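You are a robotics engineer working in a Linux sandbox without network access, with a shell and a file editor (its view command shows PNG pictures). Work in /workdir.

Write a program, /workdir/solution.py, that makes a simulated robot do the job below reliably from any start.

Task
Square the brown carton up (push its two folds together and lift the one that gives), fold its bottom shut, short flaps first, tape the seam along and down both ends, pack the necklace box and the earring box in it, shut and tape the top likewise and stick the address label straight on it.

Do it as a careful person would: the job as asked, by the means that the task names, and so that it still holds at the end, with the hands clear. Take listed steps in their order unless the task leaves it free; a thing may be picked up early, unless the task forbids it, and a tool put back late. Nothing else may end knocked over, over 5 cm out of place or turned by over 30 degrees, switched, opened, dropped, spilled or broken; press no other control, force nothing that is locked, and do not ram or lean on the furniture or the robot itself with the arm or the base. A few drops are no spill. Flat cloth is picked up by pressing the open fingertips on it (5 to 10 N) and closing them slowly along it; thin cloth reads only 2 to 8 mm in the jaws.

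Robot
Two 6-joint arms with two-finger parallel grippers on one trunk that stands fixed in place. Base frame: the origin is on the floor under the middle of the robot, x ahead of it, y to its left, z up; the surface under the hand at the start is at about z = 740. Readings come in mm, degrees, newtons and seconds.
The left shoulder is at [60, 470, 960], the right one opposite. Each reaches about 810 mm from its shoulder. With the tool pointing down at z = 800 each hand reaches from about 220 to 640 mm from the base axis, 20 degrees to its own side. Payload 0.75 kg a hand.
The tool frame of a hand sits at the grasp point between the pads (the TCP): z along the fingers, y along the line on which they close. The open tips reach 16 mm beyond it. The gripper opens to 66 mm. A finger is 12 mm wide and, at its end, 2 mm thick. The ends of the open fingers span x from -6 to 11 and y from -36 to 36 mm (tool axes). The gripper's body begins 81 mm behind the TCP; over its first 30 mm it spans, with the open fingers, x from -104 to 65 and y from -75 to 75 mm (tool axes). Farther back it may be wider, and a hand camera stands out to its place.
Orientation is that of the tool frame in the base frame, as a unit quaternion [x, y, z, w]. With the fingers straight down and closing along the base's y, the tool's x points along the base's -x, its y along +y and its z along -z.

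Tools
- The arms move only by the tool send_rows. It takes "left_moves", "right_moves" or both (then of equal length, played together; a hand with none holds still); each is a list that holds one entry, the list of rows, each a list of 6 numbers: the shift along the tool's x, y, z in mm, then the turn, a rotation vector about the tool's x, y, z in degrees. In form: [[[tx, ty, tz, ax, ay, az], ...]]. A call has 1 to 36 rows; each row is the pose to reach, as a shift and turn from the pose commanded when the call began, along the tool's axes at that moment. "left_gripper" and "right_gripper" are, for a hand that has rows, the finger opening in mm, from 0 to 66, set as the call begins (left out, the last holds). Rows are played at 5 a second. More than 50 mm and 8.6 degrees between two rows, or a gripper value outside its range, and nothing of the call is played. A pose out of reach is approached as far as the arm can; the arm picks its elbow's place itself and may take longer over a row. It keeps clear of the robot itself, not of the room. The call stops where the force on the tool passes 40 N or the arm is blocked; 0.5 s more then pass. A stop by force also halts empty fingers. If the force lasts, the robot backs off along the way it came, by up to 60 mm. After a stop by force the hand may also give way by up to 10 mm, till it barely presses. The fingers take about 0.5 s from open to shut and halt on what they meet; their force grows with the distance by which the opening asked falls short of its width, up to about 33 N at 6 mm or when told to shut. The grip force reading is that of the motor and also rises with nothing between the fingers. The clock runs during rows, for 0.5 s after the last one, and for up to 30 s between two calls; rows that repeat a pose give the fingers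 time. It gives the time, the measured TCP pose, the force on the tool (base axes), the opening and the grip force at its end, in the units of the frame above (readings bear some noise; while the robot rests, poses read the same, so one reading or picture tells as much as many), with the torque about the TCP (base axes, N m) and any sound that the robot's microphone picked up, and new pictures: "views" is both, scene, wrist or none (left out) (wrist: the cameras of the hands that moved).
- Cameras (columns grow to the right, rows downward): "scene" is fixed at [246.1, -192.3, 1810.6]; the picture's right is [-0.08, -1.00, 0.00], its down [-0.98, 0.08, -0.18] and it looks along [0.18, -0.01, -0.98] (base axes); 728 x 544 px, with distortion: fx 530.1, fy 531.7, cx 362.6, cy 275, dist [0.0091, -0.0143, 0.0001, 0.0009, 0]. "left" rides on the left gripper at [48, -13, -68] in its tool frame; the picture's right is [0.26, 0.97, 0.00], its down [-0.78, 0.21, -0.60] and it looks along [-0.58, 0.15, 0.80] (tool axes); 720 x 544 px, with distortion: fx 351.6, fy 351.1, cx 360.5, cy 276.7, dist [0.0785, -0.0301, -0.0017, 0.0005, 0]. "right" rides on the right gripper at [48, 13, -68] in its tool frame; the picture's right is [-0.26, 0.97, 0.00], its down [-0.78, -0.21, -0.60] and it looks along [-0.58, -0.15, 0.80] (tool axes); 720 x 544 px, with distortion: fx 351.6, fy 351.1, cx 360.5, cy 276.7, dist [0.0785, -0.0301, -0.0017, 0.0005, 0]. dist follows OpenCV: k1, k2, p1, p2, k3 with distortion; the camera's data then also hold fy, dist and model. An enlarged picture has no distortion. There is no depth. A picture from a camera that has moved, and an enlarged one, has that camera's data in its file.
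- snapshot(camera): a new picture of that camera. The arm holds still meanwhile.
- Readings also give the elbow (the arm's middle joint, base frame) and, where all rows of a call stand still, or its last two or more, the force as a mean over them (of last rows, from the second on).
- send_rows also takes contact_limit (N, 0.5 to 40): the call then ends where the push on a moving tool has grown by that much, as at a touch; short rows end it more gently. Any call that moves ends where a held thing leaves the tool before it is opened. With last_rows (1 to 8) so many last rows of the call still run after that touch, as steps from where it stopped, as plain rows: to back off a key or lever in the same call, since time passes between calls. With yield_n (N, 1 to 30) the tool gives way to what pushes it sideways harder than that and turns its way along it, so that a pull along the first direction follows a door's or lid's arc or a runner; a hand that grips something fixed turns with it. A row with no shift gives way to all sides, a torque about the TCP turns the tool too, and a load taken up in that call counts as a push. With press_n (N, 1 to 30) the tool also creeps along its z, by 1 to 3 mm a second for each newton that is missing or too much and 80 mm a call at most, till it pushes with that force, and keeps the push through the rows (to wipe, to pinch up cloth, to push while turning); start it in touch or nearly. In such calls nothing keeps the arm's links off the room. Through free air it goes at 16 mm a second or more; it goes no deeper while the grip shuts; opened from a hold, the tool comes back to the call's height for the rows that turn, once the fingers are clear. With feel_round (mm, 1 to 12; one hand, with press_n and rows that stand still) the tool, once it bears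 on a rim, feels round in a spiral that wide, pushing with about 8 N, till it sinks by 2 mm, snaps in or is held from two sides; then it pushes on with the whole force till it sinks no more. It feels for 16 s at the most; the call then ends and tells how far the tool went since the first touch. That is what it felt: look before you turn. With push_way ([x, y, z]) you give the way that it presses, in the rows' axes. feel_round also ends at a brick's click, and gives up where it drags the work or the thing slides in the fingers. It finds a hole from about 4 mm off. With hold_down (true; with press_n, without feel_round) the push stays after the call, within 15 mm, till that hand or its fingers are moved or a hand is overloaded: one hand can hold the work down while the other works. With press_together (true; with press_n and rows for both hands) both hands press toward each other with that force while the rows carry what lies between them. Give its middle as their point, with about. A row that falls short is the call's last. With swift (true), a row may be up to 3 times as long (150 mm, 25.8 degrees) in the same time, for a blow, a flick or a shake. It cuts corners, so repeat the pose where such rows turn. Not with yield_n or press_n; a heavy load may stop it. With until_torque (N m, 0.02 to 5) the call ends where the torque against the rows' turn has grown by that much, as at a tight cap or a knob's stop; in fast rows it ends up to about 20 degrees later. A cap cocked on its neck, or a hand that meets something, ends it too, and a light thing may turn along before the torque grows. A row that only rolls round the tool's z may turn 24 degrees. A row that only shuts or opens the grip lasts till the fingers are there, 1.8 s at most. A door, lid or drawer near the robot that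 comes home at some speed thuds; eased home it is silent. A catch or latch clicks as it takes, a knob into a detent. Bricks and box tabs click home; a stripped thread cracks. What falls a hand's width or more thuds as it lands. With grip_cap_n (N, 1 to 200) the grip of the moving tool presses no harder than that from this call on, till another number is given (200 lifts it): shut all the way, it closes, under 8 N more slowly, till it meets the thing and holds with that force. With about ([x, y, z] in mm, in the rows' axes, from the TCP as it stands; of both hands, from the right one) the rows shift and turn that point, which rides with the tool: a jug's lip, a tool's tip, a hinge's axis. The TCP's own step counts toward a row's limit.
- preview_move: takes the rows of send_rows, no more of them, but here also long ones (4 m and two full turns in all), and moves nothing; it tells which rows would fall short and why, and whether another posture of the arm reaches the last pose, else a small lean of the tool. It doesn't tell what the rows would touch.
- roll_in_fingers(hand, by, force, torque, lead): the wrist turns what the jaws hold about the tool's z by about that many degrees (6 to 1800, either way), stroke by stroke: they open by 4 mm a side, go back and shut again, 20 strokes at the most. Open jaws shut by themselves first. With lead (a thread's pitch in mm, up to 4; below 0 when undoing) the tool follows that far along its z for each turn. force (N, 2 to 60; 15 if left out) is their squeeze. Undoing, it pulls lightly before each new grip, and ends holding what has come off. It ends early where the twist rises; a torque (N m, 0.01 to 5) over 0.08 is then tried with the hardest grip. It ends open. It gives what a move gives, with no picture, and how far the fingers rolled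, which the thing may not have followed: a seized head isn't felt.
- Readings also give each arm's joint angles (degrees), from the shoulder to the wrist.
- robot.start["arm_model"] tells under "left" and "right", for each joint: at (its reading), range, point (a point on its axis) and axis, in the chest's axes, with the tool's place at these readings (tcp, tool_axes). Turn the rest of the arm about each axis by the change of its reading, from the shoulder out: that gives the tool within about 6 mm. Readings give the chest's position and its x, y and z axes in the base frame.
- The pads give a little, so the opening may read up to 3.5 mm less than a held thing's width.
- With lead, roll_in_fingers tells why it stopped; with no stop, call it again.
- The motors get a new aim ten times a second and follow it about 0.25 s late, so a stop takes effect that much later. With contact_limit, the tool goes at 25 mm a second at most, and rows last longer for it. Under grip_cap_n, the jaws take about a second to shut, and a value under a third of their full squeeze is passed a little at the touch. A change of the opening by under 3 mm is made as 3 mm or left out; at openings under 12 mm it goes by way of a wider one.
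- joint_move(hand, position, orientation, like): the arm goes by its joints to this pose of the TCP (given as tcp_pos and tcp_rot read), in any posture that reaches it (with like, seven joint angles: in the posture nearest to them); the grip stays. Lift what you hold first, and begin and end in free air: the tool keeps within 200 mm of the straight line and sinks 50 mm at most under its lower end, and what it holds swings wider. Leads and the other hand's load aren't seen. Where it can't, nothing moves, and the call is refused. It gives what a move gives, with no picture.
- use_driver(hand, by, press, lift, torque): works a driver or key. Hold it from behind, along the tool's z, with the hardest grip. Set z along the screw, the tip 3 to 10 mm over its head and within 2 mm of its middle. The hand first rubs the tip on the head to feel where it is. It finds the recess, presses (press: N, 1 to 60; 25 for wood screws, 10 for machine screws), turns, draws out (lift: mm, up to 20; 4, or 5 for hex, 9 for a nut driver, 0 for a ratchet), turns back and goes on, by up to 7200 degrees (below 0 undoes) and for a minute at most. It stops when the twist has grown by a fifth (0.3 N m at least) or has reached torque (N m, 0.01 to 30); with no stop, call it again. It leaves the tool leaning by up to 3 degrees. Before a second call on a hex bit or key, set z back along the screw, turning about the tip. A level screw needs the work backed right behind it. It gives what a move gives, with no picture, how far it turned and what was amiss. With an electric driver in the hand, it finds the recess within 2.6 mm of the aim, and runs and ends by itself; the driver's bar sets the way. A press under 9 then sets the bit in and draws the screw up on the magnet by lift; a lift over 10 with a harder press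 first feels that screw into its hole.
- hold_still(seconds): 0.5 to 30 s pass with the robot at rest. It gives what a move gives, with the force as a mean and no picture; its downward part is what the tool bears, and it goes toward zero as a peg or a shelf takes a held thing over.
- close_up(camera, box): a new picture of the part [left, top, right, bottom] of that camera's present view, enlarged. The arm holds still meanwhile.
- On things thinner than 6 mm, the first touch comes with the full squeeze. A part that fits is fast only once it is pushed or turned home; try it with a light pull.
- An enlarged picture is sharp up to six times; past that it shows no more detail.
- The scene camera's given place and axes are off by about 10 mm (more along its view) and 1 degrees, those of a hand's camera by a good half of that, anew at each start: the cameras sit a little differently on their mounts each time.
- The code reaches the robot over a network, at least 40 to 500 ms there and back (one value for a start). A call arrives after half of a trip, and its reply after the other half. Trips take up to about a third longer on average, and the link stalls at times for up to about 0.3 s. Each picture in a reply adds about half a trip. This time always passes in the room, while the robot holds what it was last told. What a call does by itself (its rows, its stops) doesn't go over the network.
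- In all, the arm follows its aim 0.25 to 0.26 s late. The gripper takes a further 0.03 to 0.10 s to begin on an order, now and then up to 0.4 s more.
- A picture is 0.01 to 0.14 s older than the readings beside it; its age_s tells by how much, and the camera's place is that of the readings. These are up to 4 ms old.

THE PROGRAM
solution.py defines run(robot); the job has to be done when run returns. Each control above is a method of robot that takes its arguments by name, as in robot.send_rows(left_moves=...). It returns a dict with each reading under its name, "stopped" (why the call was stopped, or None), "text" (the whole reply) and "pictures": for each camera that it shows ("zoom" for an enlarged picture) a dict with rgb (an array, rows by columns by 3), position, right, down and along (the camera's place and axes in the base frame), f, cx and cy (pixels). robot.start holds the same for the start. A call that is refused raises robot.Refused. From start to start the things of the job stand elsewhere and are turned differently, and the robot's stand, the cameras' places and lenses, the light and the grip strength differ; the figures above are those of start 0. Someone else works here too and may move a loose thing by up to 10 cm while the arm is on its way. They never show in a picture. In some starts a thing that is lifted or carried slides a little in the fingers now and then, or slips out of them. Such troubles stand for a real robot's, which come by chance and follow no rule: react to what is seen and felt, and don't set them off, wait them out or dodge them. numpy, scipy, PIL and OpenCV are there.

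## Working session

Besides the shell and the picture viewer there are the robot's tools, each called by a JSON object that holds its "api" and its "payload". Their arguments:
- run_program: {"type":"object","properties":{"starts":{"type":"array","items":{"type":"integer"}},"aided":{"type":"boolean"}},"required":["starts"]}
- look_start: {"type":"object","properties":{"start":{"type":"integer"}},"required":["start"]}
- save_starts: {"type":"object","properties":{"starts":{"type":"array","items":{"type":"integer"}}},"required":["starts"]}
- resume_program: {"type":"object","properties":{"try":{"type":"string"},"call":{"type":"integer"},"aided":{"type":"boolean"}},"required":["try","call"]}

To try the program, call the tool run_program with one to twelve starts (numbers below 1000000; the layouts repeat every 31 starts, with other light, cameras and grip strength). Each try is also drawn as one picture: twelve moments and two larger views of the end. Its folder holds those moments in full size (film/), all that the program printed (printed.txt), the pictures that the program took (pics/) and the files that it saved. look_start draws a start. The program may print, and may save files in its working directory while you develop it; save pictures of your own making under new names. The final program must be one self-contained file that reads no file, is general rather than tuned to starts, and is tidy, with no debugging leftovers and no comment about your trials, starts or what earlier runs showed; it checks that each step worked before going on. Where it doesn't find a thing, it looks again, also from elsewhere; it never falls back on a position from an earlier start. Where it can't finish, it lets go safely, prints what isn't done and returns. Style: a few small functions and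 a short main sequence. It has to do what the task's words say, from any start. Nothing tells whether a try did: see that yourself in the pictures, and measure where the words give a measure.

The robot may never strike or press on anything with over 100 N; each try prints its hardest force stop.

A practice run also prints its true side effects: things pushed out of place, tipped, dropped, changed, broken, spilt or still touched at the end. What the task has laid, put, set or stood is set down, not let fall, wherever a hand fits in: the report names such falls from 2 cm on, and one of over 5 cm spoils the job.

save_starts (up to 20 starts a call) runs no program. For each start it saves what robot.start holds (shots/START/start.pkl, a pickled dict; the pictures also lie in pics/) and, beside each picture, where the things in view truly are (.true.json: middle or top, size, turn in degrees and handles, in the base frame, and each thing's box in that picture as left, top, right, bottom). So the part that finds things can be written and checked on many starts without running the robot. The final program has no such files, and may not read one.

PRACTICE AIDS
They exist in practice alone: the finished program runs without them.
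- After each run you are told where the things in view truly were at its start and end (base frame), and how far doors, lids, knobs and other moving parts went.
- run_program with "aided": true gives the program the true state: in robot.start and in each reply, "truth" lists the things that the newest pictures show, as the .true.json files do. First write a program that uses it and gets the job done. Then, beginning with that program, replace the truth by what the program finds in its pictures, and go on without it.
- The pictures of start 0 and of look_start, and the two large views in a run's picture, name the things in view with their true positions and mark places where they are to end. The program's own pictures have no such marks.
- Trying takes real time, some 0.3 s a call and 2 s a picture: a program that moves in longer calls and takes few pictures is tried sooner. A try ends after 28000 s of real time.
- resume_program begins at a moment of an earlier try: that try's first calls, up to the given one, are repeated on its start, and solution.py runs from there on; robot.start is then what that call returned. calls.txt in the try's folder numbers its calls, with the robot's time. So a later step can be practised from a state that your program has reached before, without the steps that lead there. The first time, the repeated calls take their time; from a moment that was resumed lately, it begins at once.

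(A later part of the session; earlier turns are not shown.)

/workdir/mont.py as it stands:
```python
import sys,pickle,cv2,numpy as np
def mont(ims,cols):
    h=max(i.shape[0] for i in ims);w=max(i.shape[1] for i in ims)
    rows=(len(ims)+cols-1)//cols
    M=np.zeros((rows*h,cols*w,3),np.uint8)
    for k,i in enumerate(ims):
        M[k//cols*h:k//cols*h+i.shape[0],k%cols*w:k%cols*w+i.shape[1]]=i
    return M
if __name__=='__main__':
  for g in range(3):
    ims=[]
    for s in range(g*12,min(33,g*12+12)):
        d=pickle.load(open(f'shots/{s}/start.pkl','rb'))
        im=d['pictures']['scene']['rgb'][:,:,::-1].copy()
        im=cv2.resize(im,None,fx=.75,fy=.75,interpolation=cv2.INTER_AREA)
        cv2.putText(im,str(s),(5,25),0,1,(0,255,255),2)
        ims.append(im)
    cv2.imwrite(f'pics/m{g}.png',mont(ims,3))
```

```bash
cd /workdir/dev; for f in e37 e40 e41 e45 e46 e47 e48 e51 e53; do echo "#### $f"; cat $f.py; done; cat tools.py lay.py ../show
```

```text
#### e37
def run(robot):
    robot=Log(robot); b=dev_load(robot,'067_start7/state_crimped.pkl'); room=dev_room(TRUTH7)
    def rep(t): c=standing(b); print(t,c.c[:2].round(),round(heading(c.R[:,0])),flaps(b),'Le',(c.R.T@(b.L.p-b.L.aim[0])).round())
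    shut_long(b,standing(b),room,rep); c=standing(b); dev_save(b,'held')
    take_gun(b,room+c.boxes([90]*4)); b.R.weight=(GUN_WEIGHT,NOMINAL[0]+NOMINAL[1]@GUN_MIDDLE)
    b.look(); held=gun_in_tool(b); print(held[0],NOMINAL[0]); dev_save(b,'gun',held=held)
    first_strip(b,c,held,lambda t:gun_rep(b,c,t)); lift(b,['left'],80); rep('strip'); zoom_at(b,c.at(0,0,50),80); dev_save(b,'strip1',held=held)
    c=standing(b); k,p,q=last_hold(c,room); travel(b,'left',q[0],room+c.boxes([90]*4),0); b.go('left',p[1],speed=6)
    g=second_strip(b,c,held,lambda t:gun_rep(b,c,t)); next(g); bear(b,16); next(g)
    b.go('left',p[0],(p[0][0]+c.R@[-30,110,40],p[0][1]),speed=12); list(g); zoom_at(b,c.at(0,0,50),80); dev_save(b,'strip2',held=held)
    put_gun(b,room); b.look(); print(b.truth['red tape gun']); dev_save(b,'taped')
    pickle.dump(DEVLOG,open('devlog.pkl','wb'))
#### e40
def run(robot):
    robot=Log(robot); b=dev_load(robot,'070_start7/state_strip1.pkl'); room=dev_room(TRUTH7)
    c=standing(b); held=seat(b)
    def rep(t): gun_rep(b,c,t)
    k,p,q=last_hold(c,room); travel(b,'left',q[0],room+c.boxes([90]*4),0); b.go('left',p[1],speed=6)
    g=second_strip(b,c,held,rep,9.5); next(g); bear(b,22); next(g)
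    b.go('left',p[0],(p[0][0]+c.R@[-30,110,40],p[0][1]),speed=12); list(g); zoom_at(b,c.at(0,0,50),80)
    put_gun(b,room); c=standing(b); dev_save(b,'taped')
    def rep(t): b.look(); b.brief(t)
    c=turn_over(b,c,(425,-92),-51,room,rep); print(c.c,c.R[:,0]); lift(b,SIDE,100); rep('end'); dev_save(b,'turned')
#### e41
def run(robot):
    robot=Log(robot); b=dev_load(robot,'072_start7/state_taped.pkl'); room=dev_room(TRUTH7)
    c=standing(b); y0=heading(c.R[:,0])
    def rep(t): b.look(); w=[b.truth.get(k+' wall',{}).get('centre') for k in ('left','right')]; b.brief(t); print('      walls',w)
    def way(c0,to,yaw): return [Carton(c0.c+np.r_[to-c0.c[:2],0]*k+Z*25,rz(y0+(yaw-y0)*k)) for k in (0,.33,.66,1)]
    steps=way(c,np.array([430,-60]),-90); end=Carton(steps[-1].c-25*Z,steps[-1].R)
    keys={'left':[(hd,dip,roll) for hd in (-60,-75,-90) for dip in (35,45,55) for roll in (0,180)],'right':[(hd,dip,roll) for hd in (80,95,110) for dip in (35,45,55) for roll in (0,180)]}
    plans={h:choose(h,{k:[pivot(c,h,k,z=-5,gap=30)[:2]]+[pivot(s,h,k,z=-5)[:2] for s in steps] for k in keys[h]},0,[room+s.boxes([90]*4) for s in [c]+steps]) for h in SIDE}
    for h,(k,p,q) in plans.items(): travel(b,h,q[0],room+c.boxes([90]*4),0)
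    at=lambda part,**kw:{h:[pivot(s,h,k,z=-5,**kw) for s in part] for h,(k,p,q) in plans.items()}
    b.follow(at([c],gap=3),speed=6); rep('near'); b.follow(at([c],force=12),speed=6); rep('clasp')
    b.follow(at(steps[:1],force=12),speed=5); rep('lift'); b.robot.hold_still(seconds=5); rep('5s')
    for s in steps[1:]: b.follow(at([s],force=12),speed=5); rep(round(heading(s.R[:,0])))
    b.follow(at([end],force=12),speed=5); b.follow(at([end],gap=30),speed=6); rep('free'); dev_save(b,'square')
#### e45
def run(robot):
    robot=Log(robot); b=dev_load(robot,'073_start7/state_square.pkl'); room=dev_room(TRUTH7)
    c=standing(b)
    def rep(t):
        b.look(); w=[b.truth.get(k+' wall',{}).get('centre') for k in ('left','right')]; k=b.truth['brown carton']
        print(t,k['centre'],k['tilt'],'tips-walls',[(a.p+a.R@[4,0,16]-x).round() for a,x in zip((b.L,b.R),w) if x],'e',(b.L.p-b.L.aim[0]).round(),(b.R.p-b.R.aim[0]).round())
    c=turn_over(b,c,room,rep,(13,)); print(c.c,c.R[:,0],flaps(b)); dev_save(b,'turned')
#### e46
def run(robot):
    robot=Log(robot); b=dev_load(robot,'078_start7/state_turned.pkl'); room=dev_room(TRUTH7)
    lift(b,SIDE,60); c=upright_box(b); travel(b,'left',PARK['left'],room+c.boxes(lower=[None]*4))
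    carry(b,c,np.array([420,-45]),-50,room); c=upright_box(b); print(c.c,heading(c.R[:,0]))
    def rep(t):
        n=upright_box(b); print(t,(c.R.T@(n.c-c.c))[:2].round(),round(heading(n.R[:,0])),' '.join(f for f in flaps(b).split() if 'bf' not in f),'Le',(c.R.T@(b.L.p-b.L.aim[0])).round(),b.L.opening,[((c.R.T@(b.truth[k]['centre']-n.c)).round(),b.truth[k]['tilt']) for k in names if k in b.truth])
    names=[]; spread(b,c,room,rep); travel(b,'right',PARK['right'],room+c.boxes(lower=[None]*4)); dev_save(b,'spread')
    left=dict(TRUTH7)
    for name,side in (('necklace box',1),('earring box',-1)):
        t=left.pop(name); names.append(name); c=upright_box(b); pack(b,c,t,side,dev_room(left),rep)
    dev_save(b,'packed'); room=dev_room(left)+c.boxes(lower=[None]*4); P=np.array([501,226,810.])
    for frm in ((400,290,830),(420,130,860)): eye_at(b,'left',P,frm,room)
    zoom_at(b,P,45)
#### e47
def run(robot):
    robot=Log(robot); b=dev_load(robot,'079_start7/state_spread.pkl'); room=dev_room(TRUTH7)
    c=upright_box(b)
    def rep(t):
        n=upright_box(b); print(t,(c.R.T@(n.c-c.c))[:2].round(),round(heading(n.R[:,0])),' '.join(f for f in flaps(b).split() if 'bf' not in f),'Le',(c.R.T@(b.L.p-b.L.aim[0])).round(),b.L.opening,[((c.R.T@(b.truth[k]['centre']-n.c)).round(),b.truth[k]['tilt']) for k in names if k in b.truth])
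    names=[]
    left=dict(TRUTH7)
    for name,side in (('necklace box',1),('earring box',-1)):
        t=left.pop(name); names.append(name); c=upright_box(b); pack(b,c,t,side,dev_room(left),rep)
    dev_save(b,'packed'); room=dev_room(left)+c.boxes(lower=[None]*4); P=np.array([501,226,810.])
    for frm in ((400,290,830),(420,130,860)): eye_at(b,'left',P,frm,room)
    zoom_at(b,P,45)
#### e48
def run(robot):
    robot=Log(robot); b=dev_load(robot,'080_start7/state_packed.pkl'); room=dev_room({k:v for k,v in TRUTH7.items() if 'box' not in k})
    def rep(t): c=standing(b); print(t,c.c[:2].round(),round(heading(c.R[:,0])),' '.join(f for f in flaps(b).split() if 'bf' not in f))
    c=standing(b); fold(b,c,{'left':2,'right':0},[0,15,30,45,60,75,90,105,122],room,[0,-15,0,-15],rep); lift(b,SIDE,80)
    travel(b,'left',PARK['left'],room+c.boxes([55,0,55,0]))
    for side in (0,2): crimp(b,standing(b),'right',side,room,rep)
    dev_save(b,'crimped'); shut_long(b,standing(b),room,rep); c=standing(b); g=(435,-461,17)
    take_gun(b,room+c.boxes([90]*4),g); held=seat(b); dev_save(b,'gun')
    first_strip(b,c,held,lambda t:t in ('end','low') and gun_rep(b,c,t)); lift(b,['left'],80)
    c=standing(b); held=seat(b)
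    k,p,q=last_hold(c,room); travel(b,'left',q[0],room+c.boxes([90]*4),0); b.go('left',p[1],speed=6)
    s=second_strip(b,c,held,lambda t:t in ('wall','mid') and gun_rep(b,c,t),9.5); next(s); bear(b,22); next(s)
    b.go('left',p[0],(p[0][0]+c.R@[-30,110,40],p[0][1]),speed=12); list(s); zoom_at(b,c.at(0,0,50),80); dev_save(b,'strips')
    put_gun(b,room,g); c=standing(b); dev_save(b,'taped')
    label(b,c,np.array([501,226,815.]),-32,room)
#### e51
def run(robot):
    robot=Log(robot); b=dev_sync(robot,'083_start7/state_gun.pkl'); room=dev_room({k:v for k,v in TRUTH7.items() if 'box' not in k}); g=(435,-461,17)
    a=b.L; p,R=a.aim; b.go('left',(p-R[:,2]*40,R),(p-R[:,2]*90+[0,20,10],R),speed=10)
    c=standing(b); held=seat(b); G=lambda *a,**k:roll_at(c,held,*a,**k)
    b.go('right',G(-135,85,8),G(-88,85,10),speed=10); b.settle('right')
    b.go('right',G(-88,66,10),G(-88,66,10,force=(0,10)),speed=6)
    b.go('right',G(30,66,15,force=(0,10)),speed=5)
    b.go('right',G(30,68,15),G(40,100,15),G(130,100,0,-230),speed=12,turn=3)
    zoom_at(b,c.at(0,0,50),80); dev_save(b,'strips')
    put_gun(b,room,g); c=standing(b); dev_save(b,'taped'); print(c.c,b.truth.get('red tape gun'))
    label(b,c,np.array([501,226,815.]),-32,room)
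#### e53
def run(robot):
    robot=Log(robot); b=dev_load(robot,'084_start7/state_taped.pkl'); T={k:v for k,v in TRUTH7.items() if 'box' not in k}; T['red tape gun']=b.truth['red tape gun']; room=dev_room(T)
    label(b,standing(b),np.array([501,226,815.]),-32,room)
import sys,glob
sys.path.insert(0,'/workdir')
from mont import mont
def load_view(run,name,state):
    f=glob.glob(f'/workdir/runs/{run}*/pics/{name}*.png')[0]
    v=json.load(open(f[:-4]+'.json')); v['rgb']=cv2.imread(f)[...,::-1].copy()
    st,rest,_=pickle.load(open(glob.glob(f'/workdir/runs/{state[0]}*/state_{state[1]}.pkl')[0],'rb'))
    h=[k for k in ('left','right') if k in f.split('/')[-1]]; h=h[0] if h else None
    v['hand']=h; v['q']=h and st[h]['q']-st[h]['off']
    v['cam']=true_cam(v,st[h]['off'],st[h]['mount']) if h else true_cam(v,None,rest['scene_error'])
    return v,st,rest
def overlay(v,lines,box=None,S=4,gain=1.3):
    im=v['rgb'][...,::-1]; x0,y0,x1,y1=box or (0,0,im.shape[1],im.shape[0])
    im=cv2.convertScaleAbs(cv2.resize(im[y0:y1,x0:x1],None,fx=S,fy=S,interpolation=cv2.INTER_CUBIC),alpha=gain)
    for L in lines:
        uv=(proj(v,np.array(L,float))+.5-[x0,y0])*S
        if np.abs(uv).max()<2e4: cv2.polylines(im,[np.round(uv*8).astype(np.int32)],False,(255,255,0),1,cv2.LINE_AA,3)
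    return im
def why(h, poses, opening, rooms, load=None):
    if not isinstance(rooms[0], list): rooms=[rooms]*len(poses)
    sols=ik_all(h,*poses[0])
    if not sols: print('no ik at first'); return
    q=min(sols,key=lambda q:abs(q[3])); s=''
    for p,room in zip(poses,rooms):
        n=ik(h,*p,q)
        if n is None: print('  out of reach',p[0]); continue
        q=n; g=clearances(h,q,opening,room,load,True); print('  ',p[0].round(),q.round(),'gap',g.min().round(),'box',g.argmin(),'of',len(g))
import json,glob,numpy as np,cv2,sys
sys.path.insert(0,'/workdir')
from mont import mont
def truth(s):
    T={}
    for f in glob.glob(f'/workdir/shots/{s}/pics/*.true.json'):
        t=json.load(open(f))
        for x in (t if isinstance(t,list) else t.get('things',t)): T[x['name']]=x
    return T
def rect(c,yaw,x0,x1,y0,y1):
    a=np.radians(yaw); R=np.array([[np.cos(a),-np.sin(a)],[np.sin(a),np.cos(a)]])
    return np.array([[x0,y0],[x1,y0],[x1,y1],[x0,y1]])@R.T+np.array(c[:2])
if __name__=='__main__':
  ims=[];S=.24
  px=lambda P:np.round(np.column_stack([(420-P[:,1])*S,(880-P[:,0])*S])).astype(np.int32)
  for s in range(31):
    T=truth(s); im=np.full((int(720*S),int(1120*S),3),255,np.uint8)
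    for y in range(-600,401,200): cv2.polylines(im,[px(np.array([[160,y],[880,y]]))],0,(150,150,150) if y==0 else (225,225,225))
    for x in (200,400,600,800): cv2.polylines(im,[px(np.array([[x,-700],[x,420]]))],0,(225,225,225))
    for n,t in T.items():
        if n=='brown carton': cv2.polylines(im,[px(rect(t['centre'],t['yaw'],-105,255,-125,125))],1,(0,100,180),1)
        elif 'carton' in n and 'leaflet' not in n: continue
        elif 'size' in t and 'centre' in t:
            w,l=t['size'][0]/2,t['size'][1]/2
            col={'necklace box':(150,150,0),'earring box':(200,100,255),'tape gun':(0,0,255),'address label':(0,180,0)}.get(n,(60,60,60))
            cv2.polylines(im,[px(rect(t['centre'],t['yaw'],-w,w,-l,l))],1,col,1)
    cv2.putText(im,str(s),(3,14),0,.5,(0,0,0),1); cv2.rectangle(im,(0,0),im.shape[1::-1],(0,0,0)); ims.append(im)
  cv2.imwrite('/workdir/pics/a.png',mont(ims,6))
#!/usr/bin/env python3
import sys,glob,cv2
sys.path.insert(0,'/workdir')
from mont import mont
run=glob.glob('/workdir/runs/'+sys.argv[1]+'*')[0]; sel=sys.argv[2] if len(sys.argv)>2 else ':'; cols=int(sys.argv[3]) if len(sys.argv)>3 else 2; sc=float(sys.argv[4]) if len(sys.argv)>4 else 1
fs=sorted(glob.glob(run+'/pics/*.png'))
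fs=eval('fs[%s]'%sel) if ':' in sel else [fs[int(i)] for i in sel.split(',')]
ims=[]
for f in fs:
    im=cv2.resize(cv2.imread(f),None,fx=sc,fy=sc,interpolation=cv2.INTER_AREA); cv2.putText(im,f.split('/')[-1][:-4],(4,16),0,.55,(0,255,255),2); ims.append(im)
cv2.imwrite('/workdir/pics/a.png',mont(ims,cols)); print(len(fs),'pictures')
```

```bash
cd /workdir; python3 dev/lay.py; cp pics/a.png pics/lay.png; ls shots/7/pics; cat shots/7/pics/000_scene.true.json | head -c 6000; ls runs | tail -30
```

```text
000_left.json
000_left.png
000_left.true.json
000_right.json
000_right.png
000_right.true.json
000_scene.json
000_scene.png
000_scene.true.json
{"time_s": 0.0, "things": [{"name": "brown carton", "centre": [415.0, -60.0, 742.0], "size": [210.0, 101.0, 4.0], "yaw": -89.0, "tilt": 0, "foot_top_z": [740.0, 743.0]}, {"name": "necklace box", "centre": [366.0, 119.0, 755.0], "size": [50.0, 120.0, 30.0], "yaw": -120.0, "tilt": 0, "foot_top_z": [740.0, 770.0], "box": [313, 265, 321, 286]}, {"name": "brown carton inside", "top": [371.0, -61.0, 818.0], "size": [198.0, 138.0], "yaw": -89.0}, {"name": "earring box", "centre": [341.0, 282.0, 757.0], "size": [50.0, 70.0, 34.0], "yaw": -69.0, "tilt": 0, "foot_top_z": [740.0, 774.0], "box": [195, 192, 243, 240]}, {"name": "address label", "centre": [501.0, 226.0, 815.0], "size": [60.0, 90.0, 0.0], "yaw": -122.0, "tilt": 0, "foot_top_z": [814.0, 816.0], "box": [279, 156, 334, 190]}, {"name": "label feeder", "centre": [533.0, 206.0, 777.0], "size": [120.0, 118.0, 75.0], "yaw": -122.0, "tilt": 0, "foot_top_z": [740.0, 815.0], "box": [292, 141, 365, 223]}, {"name": "brown carton left bottom flap", "centre": [330.0, -32.0, 748.0], "handles": [[301.0, -57.0, 749.0]], "moves": "turns", "axis": [0.02, -1.0, 0.03], "pivot": [368.0, -31.0, 748.0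], "now": 0.0, "shut_open": [90.0, 0.0], "box": [287, 309, 367, 401]}, {"name": "brown carton front bottom flap", "centre": [327.0, -62.0, 742.0], "handles": [[296.0, -29.0, 742.0]], "moves": "turns", "axis": [-0.02, 1.0, 0.0], "pivot": [365.0, -61.0, 742.0], "now": 0.0, "shut_open": [90.0, 0.0], "box": [300, 364, 367, 434]}, {"name": "brown carton left wall", "centre": [415.0, -30.0, 748.0], "moves": "turns", "axis": [-1.0, -0.02, 0.0], "pivot": [417.0, -105.0, 749.0], "now": 2.0, "shut_open": [90.0, 0.0], "box": [311, 275, 411, 372]}, {"name": "brown carton back bottom flap", "centre": [330.0, -212.0, 751.0], "handles": [[301.0, -247.0, 751.0]], "moves": "turns", "axis": [0.02, -1.0, 0.0], "pivot": [368.0, -211.0, 751.0], "now": 0.0, "shut_open": [90.0, 0.0], "box": [332, 375, 457, 512]}, {"name": "brown carton back wall", "centre": [419.0, -210.0, 751.0], "moves": "turns", "axis": [-1.0, -0.02, 0.0], "pivot": [421.0, -315.0, 749.0], "now": 178.0, "shut_open": [90.0, 0.0], "box": [367, 335, 505, 479]}, {"name": "brown carton left top flap", "centre": [500.0, -28.0, 748.0], "handles": [[529.0, -27.0, 748.0]], "moves": "turns", "axis": [-0.02, 1.0, -0.03], "pivot": [461.0, -29.0, 748.0], "now": 0.0, "shut_open": [90.0, 0.0], "box": [355, 251, 443, 335]}, {"name": "brown carton front top flap", "centre": [504.0, -58.0, 742.0], "handles": [[534.0, -57.0, 742.0]], "moves": "turns", "axis": [0.02, -1.0, 0.0], "pivot": [466.0, -59.0, 742.0], "now": 0.0, "shut_open": [90.0, 0.0], "box": [388, 251, 446, 336]}, {"name": "brown carton back top flap", "centre": [508.0, -208.0, 751.0], "handles": [[538.0, -207.0, 751.0]], "moves": "turns", "axis": [-0.02, 1.0, 0.0], "pivot": [470.0, -209.0, 751.0], "now": 0.0, "shut_open": [90.0, 0.0], "box": [415, 308, 537, 432]}, {"name": "duster",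 "centre": [336.0, 502.0, 760.0], "corners": [[292.0, 544.0, 763.0], [285.0, 430.0, 746.0], [390.0, 440.0, 741.0], [392.0, 612.0, 741.0]], "top_z": 809.0, "own_corners": [[322.0, 521.0, 741.0], [285.0, 430.0, 746.0], [390.0, 440.0, 741.0], [392.0, 612.0, 741.0]], "lies_open": 0.18, "box": [120, 95, 192, 183]}]}057_start7
058_start7
059_start7
060_start7
061_start7
062_start7
063_start7
064_start7
065_start7
066_start7
067_start7
068_start7
069_start7
070_start7
071_start7
072_start7
073_start7
074_start7
075_start7
076_start7
077_start7
078_start7
079_start7
080_start7
081_start7
082_start7
083_start7
084_start7
085_start7
086_start7
```

View /workdir/pics/lay.png

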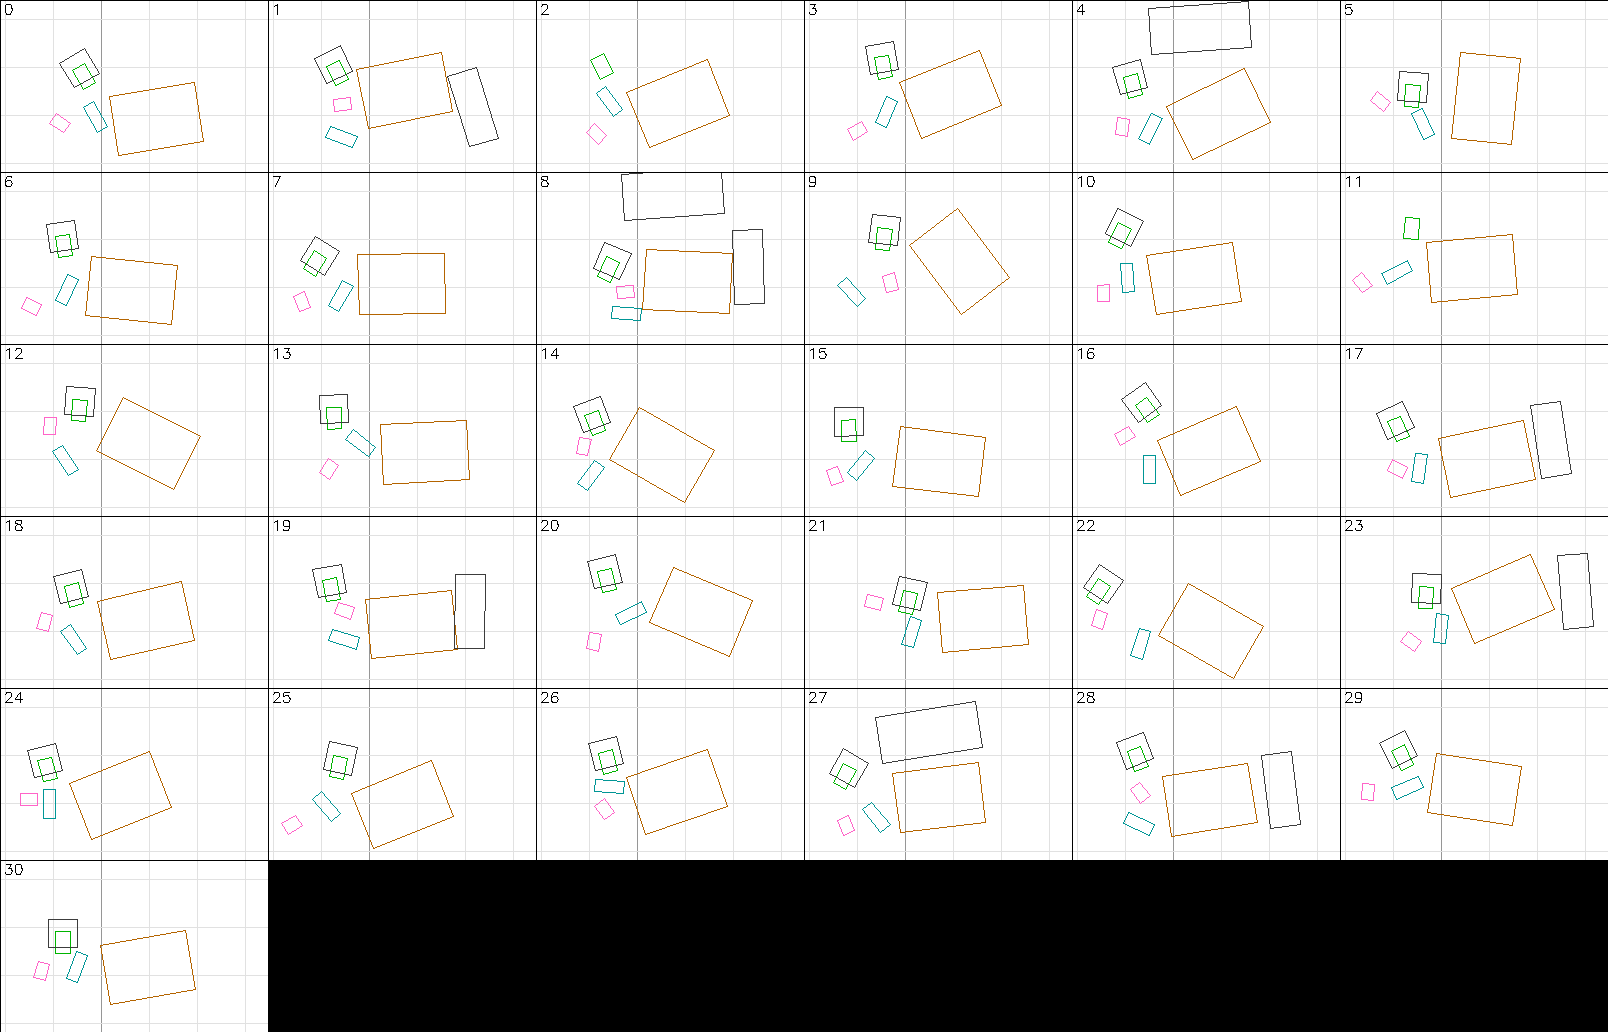

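View /workdir/start0/pics/000_scene.png

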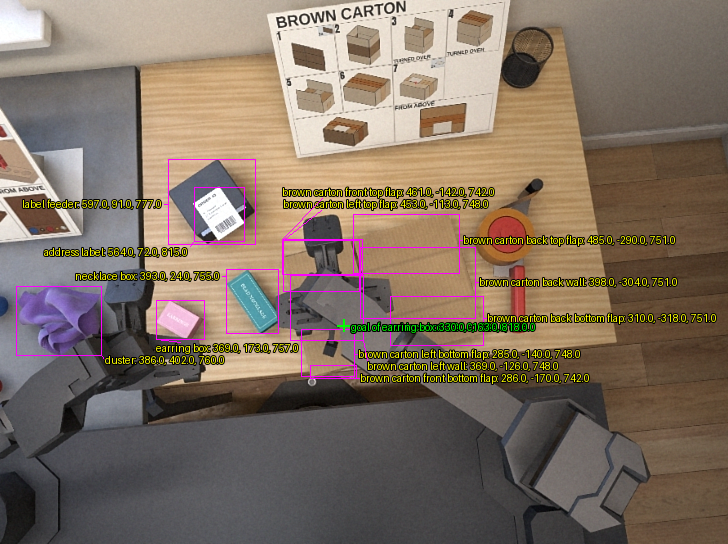

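```bash
cd /workdir; python3 -c "
import cv2
from mont import mont
for k,rg in enumerate((range(0,16),range(16,32))):
    ims=[]
    for s in rg:
        im=cv2.imread(f'shots/{s}/pics/000_scene.png')[0:430,60:690]; im=cv2.resize(im,None,fx=.72,fy=.72,interpolation=cv2.INTER_AREA); cv2.putText(im,str(s),(4,20),0,.7,(0,255,255),2); ims.append(im)
    cv2.imwrite(f'pics/m{k}.png',mont(ims,4))
"
```

```text
(no output)
```

View /workdir/pics/m0.png

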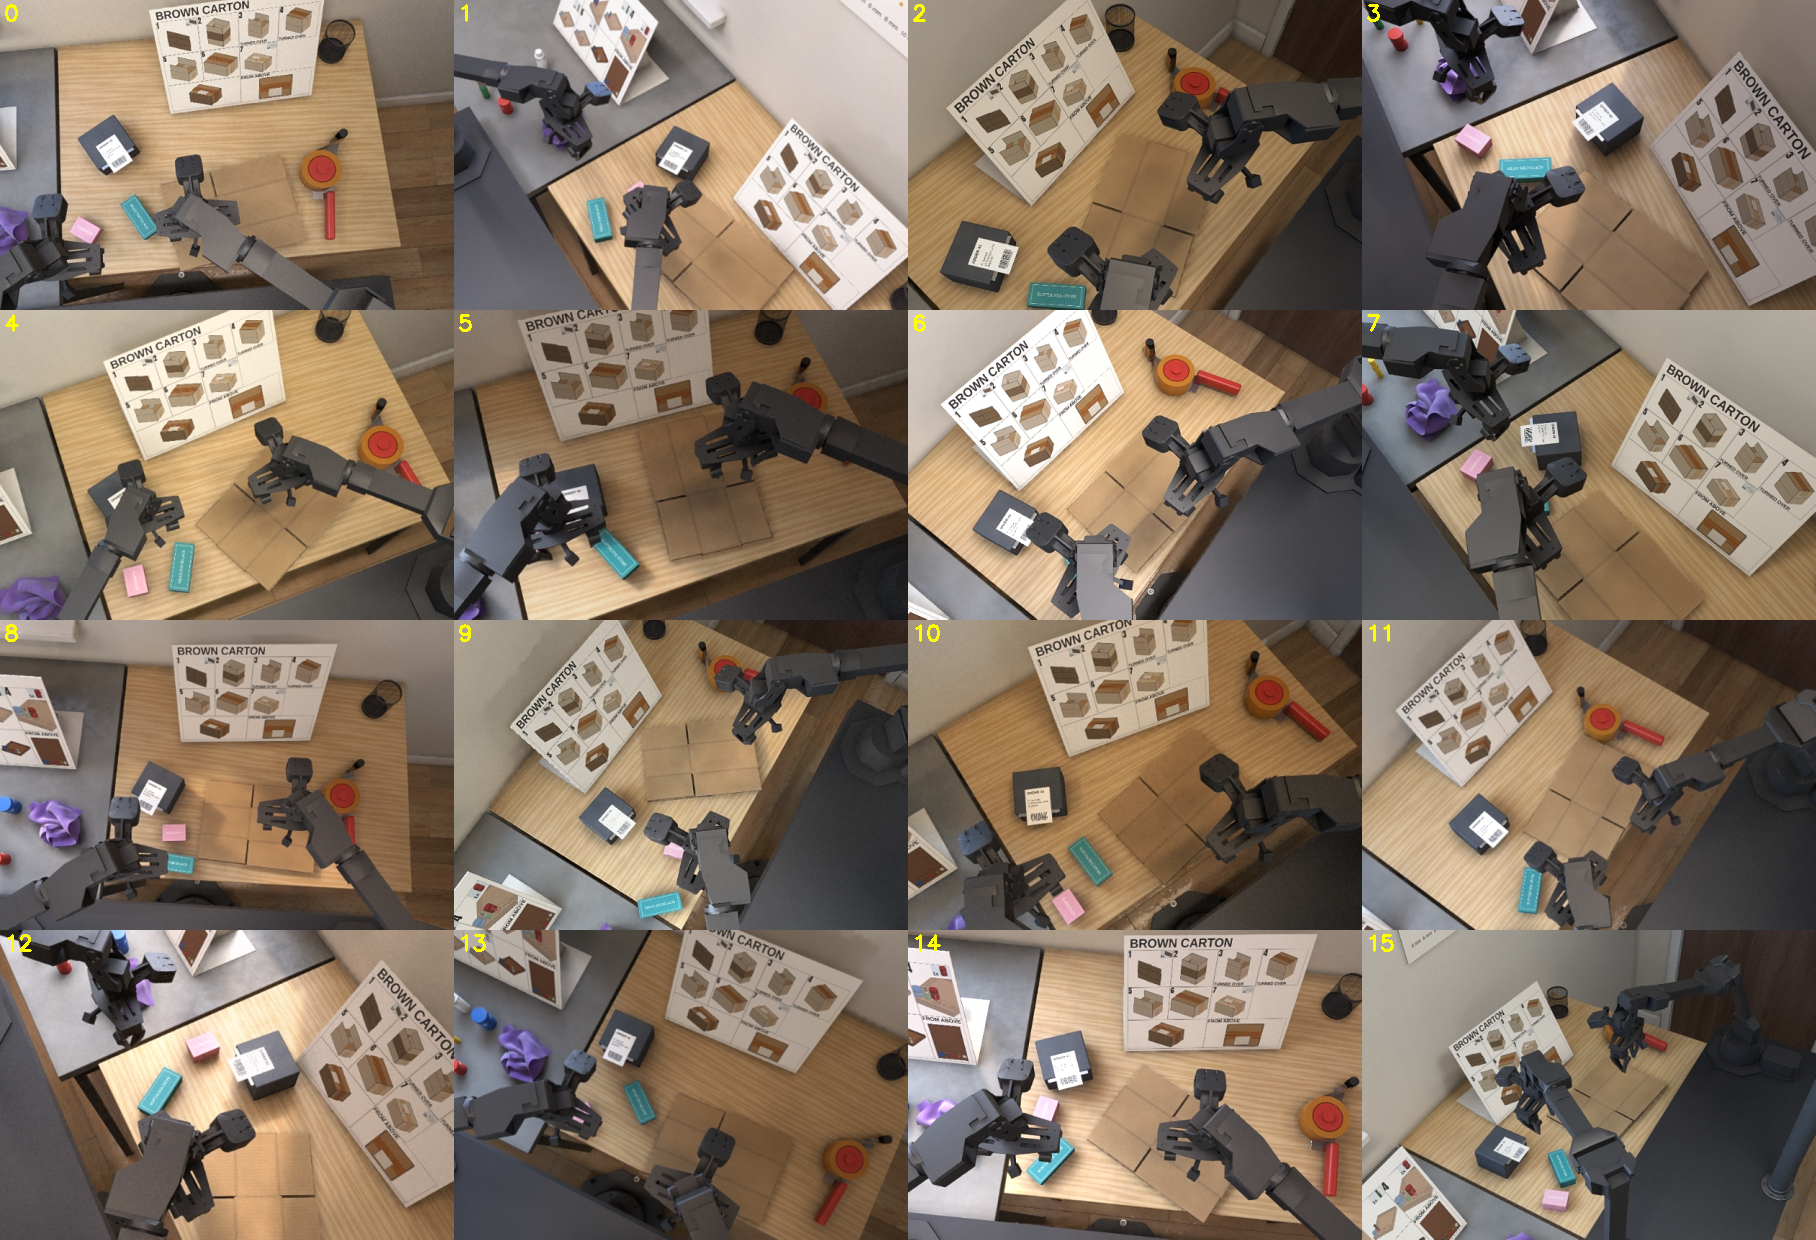

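View /workdir/pics/m1.png

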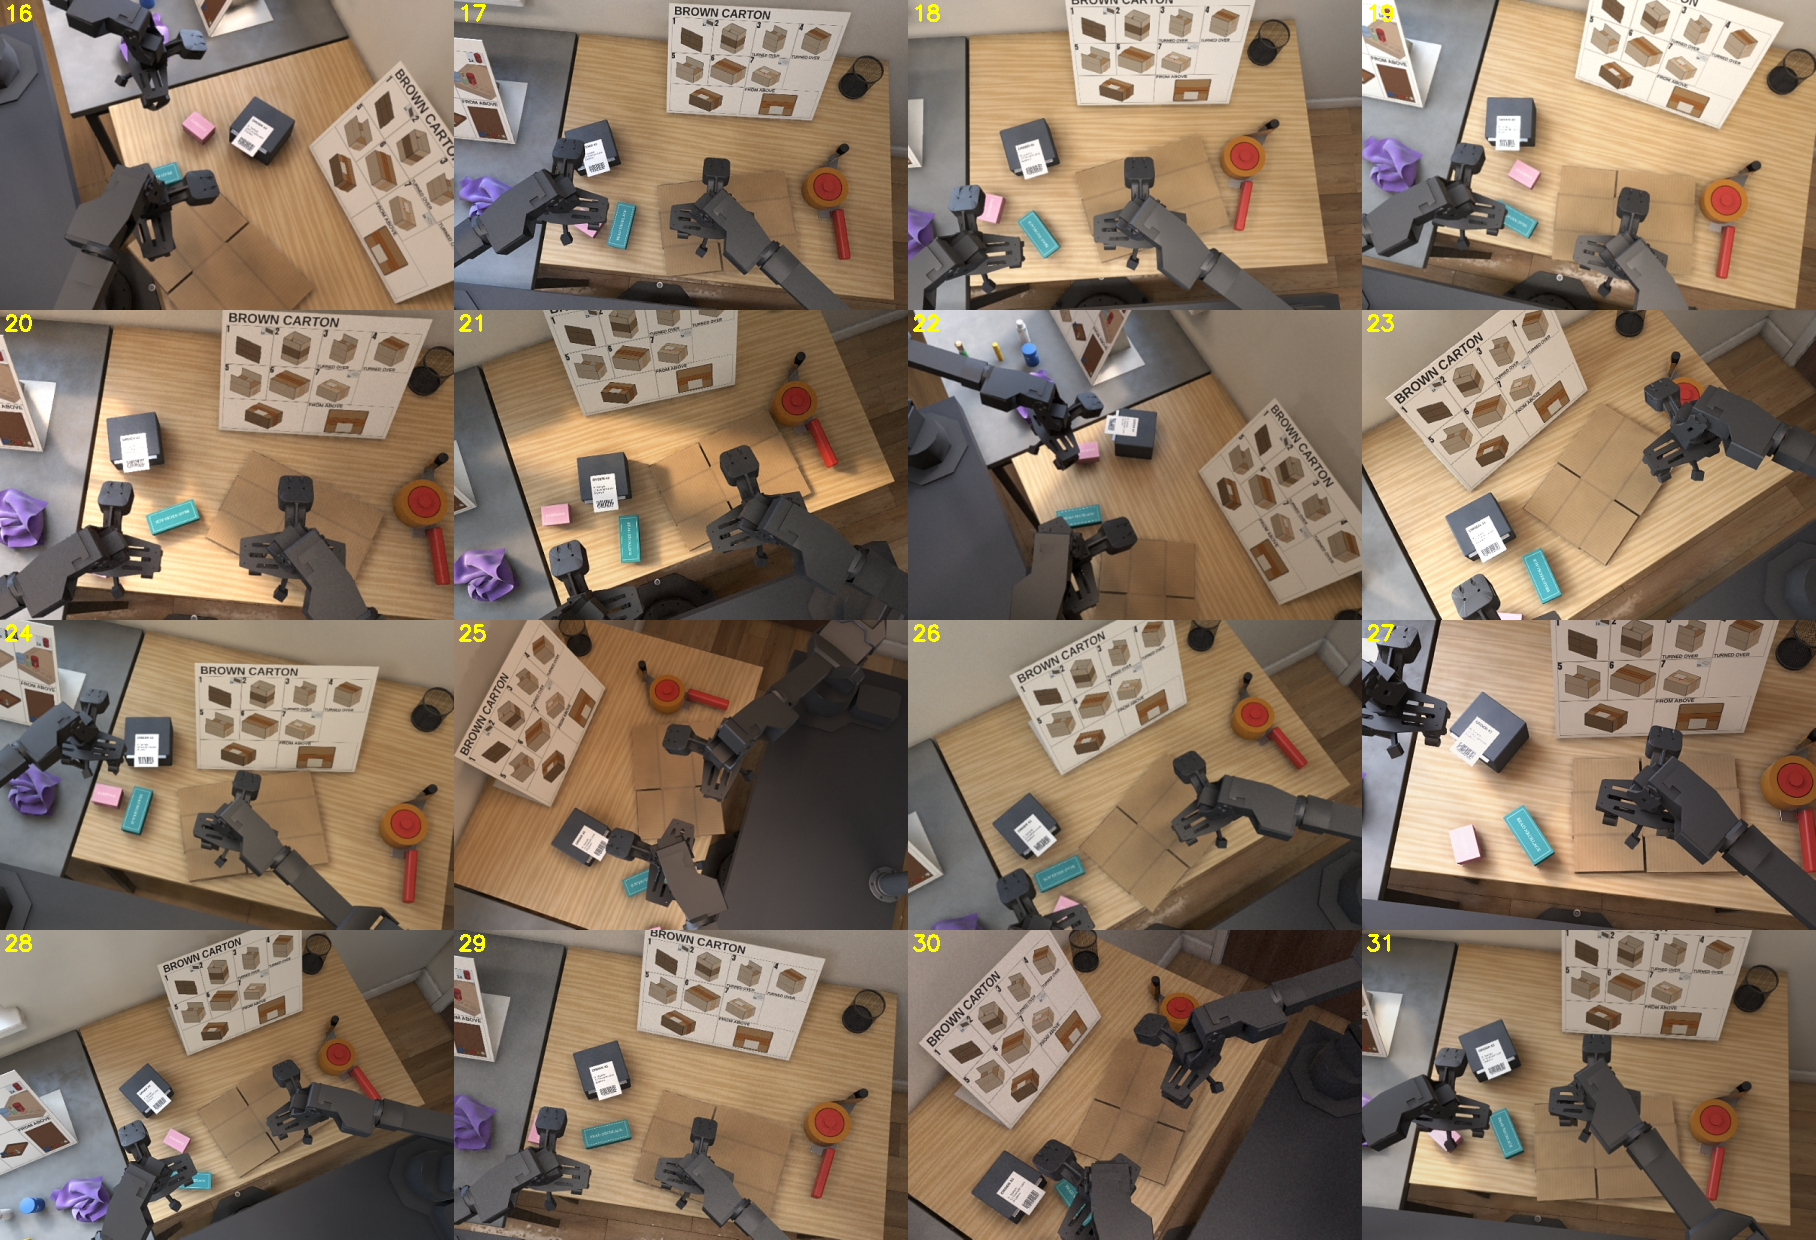

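```bash
cd /workdir; ls runs/086_start7 runs/086_start7/pics | head -60; ls runs/084_start7/pics | head -30; cat runs/086_start7/calls.txt | tail -5; python3 - <<'E'
import pickle,glob
for f in sorted(glob.glob('runs/*/log.pkl'))[-3:]: print(f)
E
grep -h EXTRA runs/083_start7/printed.txt | head -20; cat runs/084_start7/printed.txt | head -30
```

```text
runs/086_start7:
calls.txt
film
film.png
pics
printed.txt
solution.py
state_label.pkl
state_laid.pkl

runs/086_start7/pics:
569_scene.json
569_scene.png
570_scene.json
570_scene.png
579_scene.json
579_scene.png
580_left.json
580_left.png
582_scene.json
582_scene.png
584_scene.json
584_scene.png
586_scene.json
586_scene.png
587_left.json
587_left.png
588_scene.json
588_scene.png
589_zoom.json
589_zoom.png
593_scene.json
593_scene.png
595_scene.json
595_scene.png
598_scene.json
598_scene.png
599_scene.json
599_scene.png
600_zoom.json
600_zoom.png
603_scene.json
603_scene.png
605_scene.json
605_scene.png
607_scene.json
607_scene.png
609_scene.json
609_scene.png
610_scene.json
610_scene.png
611_zoom.json
611_zoom.png
617_scene.json
617_scene.png
618_scene.json
618_scene.png
619_zoom.json
619_zoom.png
621_scene.json
545_scene.json
545_scene.png
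546_scene.json
546_scene.png
554_scene.json
554_scene.png
555_zoom.json
555_zoom.png
565_scene.json
565_scene.png
577_scene.json
577_scene.png
578_left.json
578_left.png
580_scene.json
580_scene.png
582_scene.json
582_scene.png
584_scene.json
584_scene.png
585_left.json
585_left.png
586_scene.json
586_scene.png
587_zoom.json
587_zoom.png
594_scene.json
594_scene.png
599_scene.json
599_scene.png
544 1184.1 s close_up
545 1190.4 s send_rows
546 1190.6 s snapshot
547 1191.0 s snapshot
548 1191.3 s close_up
runs/005_start0/log.pkl
runs/005_start1/log.pkl
  EXTRA 983.2 send_rows {'heard': 'rip'}
  EXTRA 988.0 send_rows {'heard': 'rip, rip'}
  EXTRA 996.8 send_rows {'heard': 'rip'}
  EXTRA 1000.1 send_rows {'heard': 'rip, rip, snap, rip'}
  EXTRA 1008.5 send_rows {'heard': 'snap'}
  EXTRA 1033.7 send_rows {'heard': 'rip'}
  EXTRA 1037.1 send_rows {'heard': 'rip'}
seat [-98.  -19.5  -3.4] 37.1
  EXTRA 1054.6 send_rows {'heard': 'rip'}
  EXTRA 1061.0 send_rows {'heard': 'rip, rip, rip, rip'}
  EXTRA 1067.7 send_rows {'heard': 'snap'}
  EXTRA None close_up {'3.40 times; it has an f, cx and cy of its own': ''}
SAVED strips after call 14 t 1067.7
  EXTRA 1070.9 send_rows {'heard': 'thud'}
STOP 1070.9 stopped in row 6 (right hand): the held thing left the tool; the comma []
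SAVED taped after call 24 t 1093.3
[457.9 -80.8 794. ] {'name': 'red tape gun', 'centre': [221.0, -216.0, 769.0], 'size': [307.0, 125.0, 58.0], 'yaw': -84.0, 'tilt': 0, 'foot_top_z': [740.0, 798.0], 'handles': [[193.0, -125.0, 769.0]]}
   choose left [-30 -90] score 25 [ -0.  35. 129. -67. -68. 105.] [  4.  26. 128. -67. -63. 115.]
at ([501.0, 226.0, 815.0], -122.0, 0, [814.0, 816.0]) in tool [-5. -8. 49.] 29.9 e [ 1. -1.  1.]
grip ([501.0, 225.0, 821.0], -124.0, 6, [815.0, 827.0]) in tool [ -4. -11.  49.] 0.2 e [ 1. -0.  4.]
peel ([500.0, 225.0, 827.0], -124.0, 14, [815.0, 839.0]) in tool [-4. -4. 50.] 0.2 e [ 1. -1.  1.]
up ([494.0, 236.0, 868.0], -125.0, 22, [850.0, 887.0]) in tool [-3.  2. 50.] 0.2 e [1. 0. 1.]
  EXTRA None close_up {'5.45 times; it has an f, cx and cy of its own': ''}
SAVED label after call 46 t 1124.2
   choose left 0 score 4 [ 37.  40.  80.  86.  42. -18.] [ 37.  47.  81.  95.  42. -30.]
to [488.7 -58.4 848. ] -54.0
down ([490.0, -52.0, 869.0], -147.0, 29, [844.0, 894.0]) in tool [-8.  3. 49.] 0.2 e [-1.  0.  2.]
down ([493.0, -55.0, 859.0], -146.0, 17, [844.0, 874.0]) in tool [-10.  -8.  48.] 0.2 e [1. 0. 1.]
down ([492.0, -56.0, 854.0], -146.0, 10, [844.0, 864.0]) in tool [ -9. -14.  46.] 0.2 e [0. 0. 1.]
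  EXTRA None close_up {'5.44 times; it has an f, cx and cy of its own': ''}
SAVED laid after call 66 t 1149.9
```

```bash
cd /workdir; ./show 086 -6: 3 .8
```

```text
6 pictures
```

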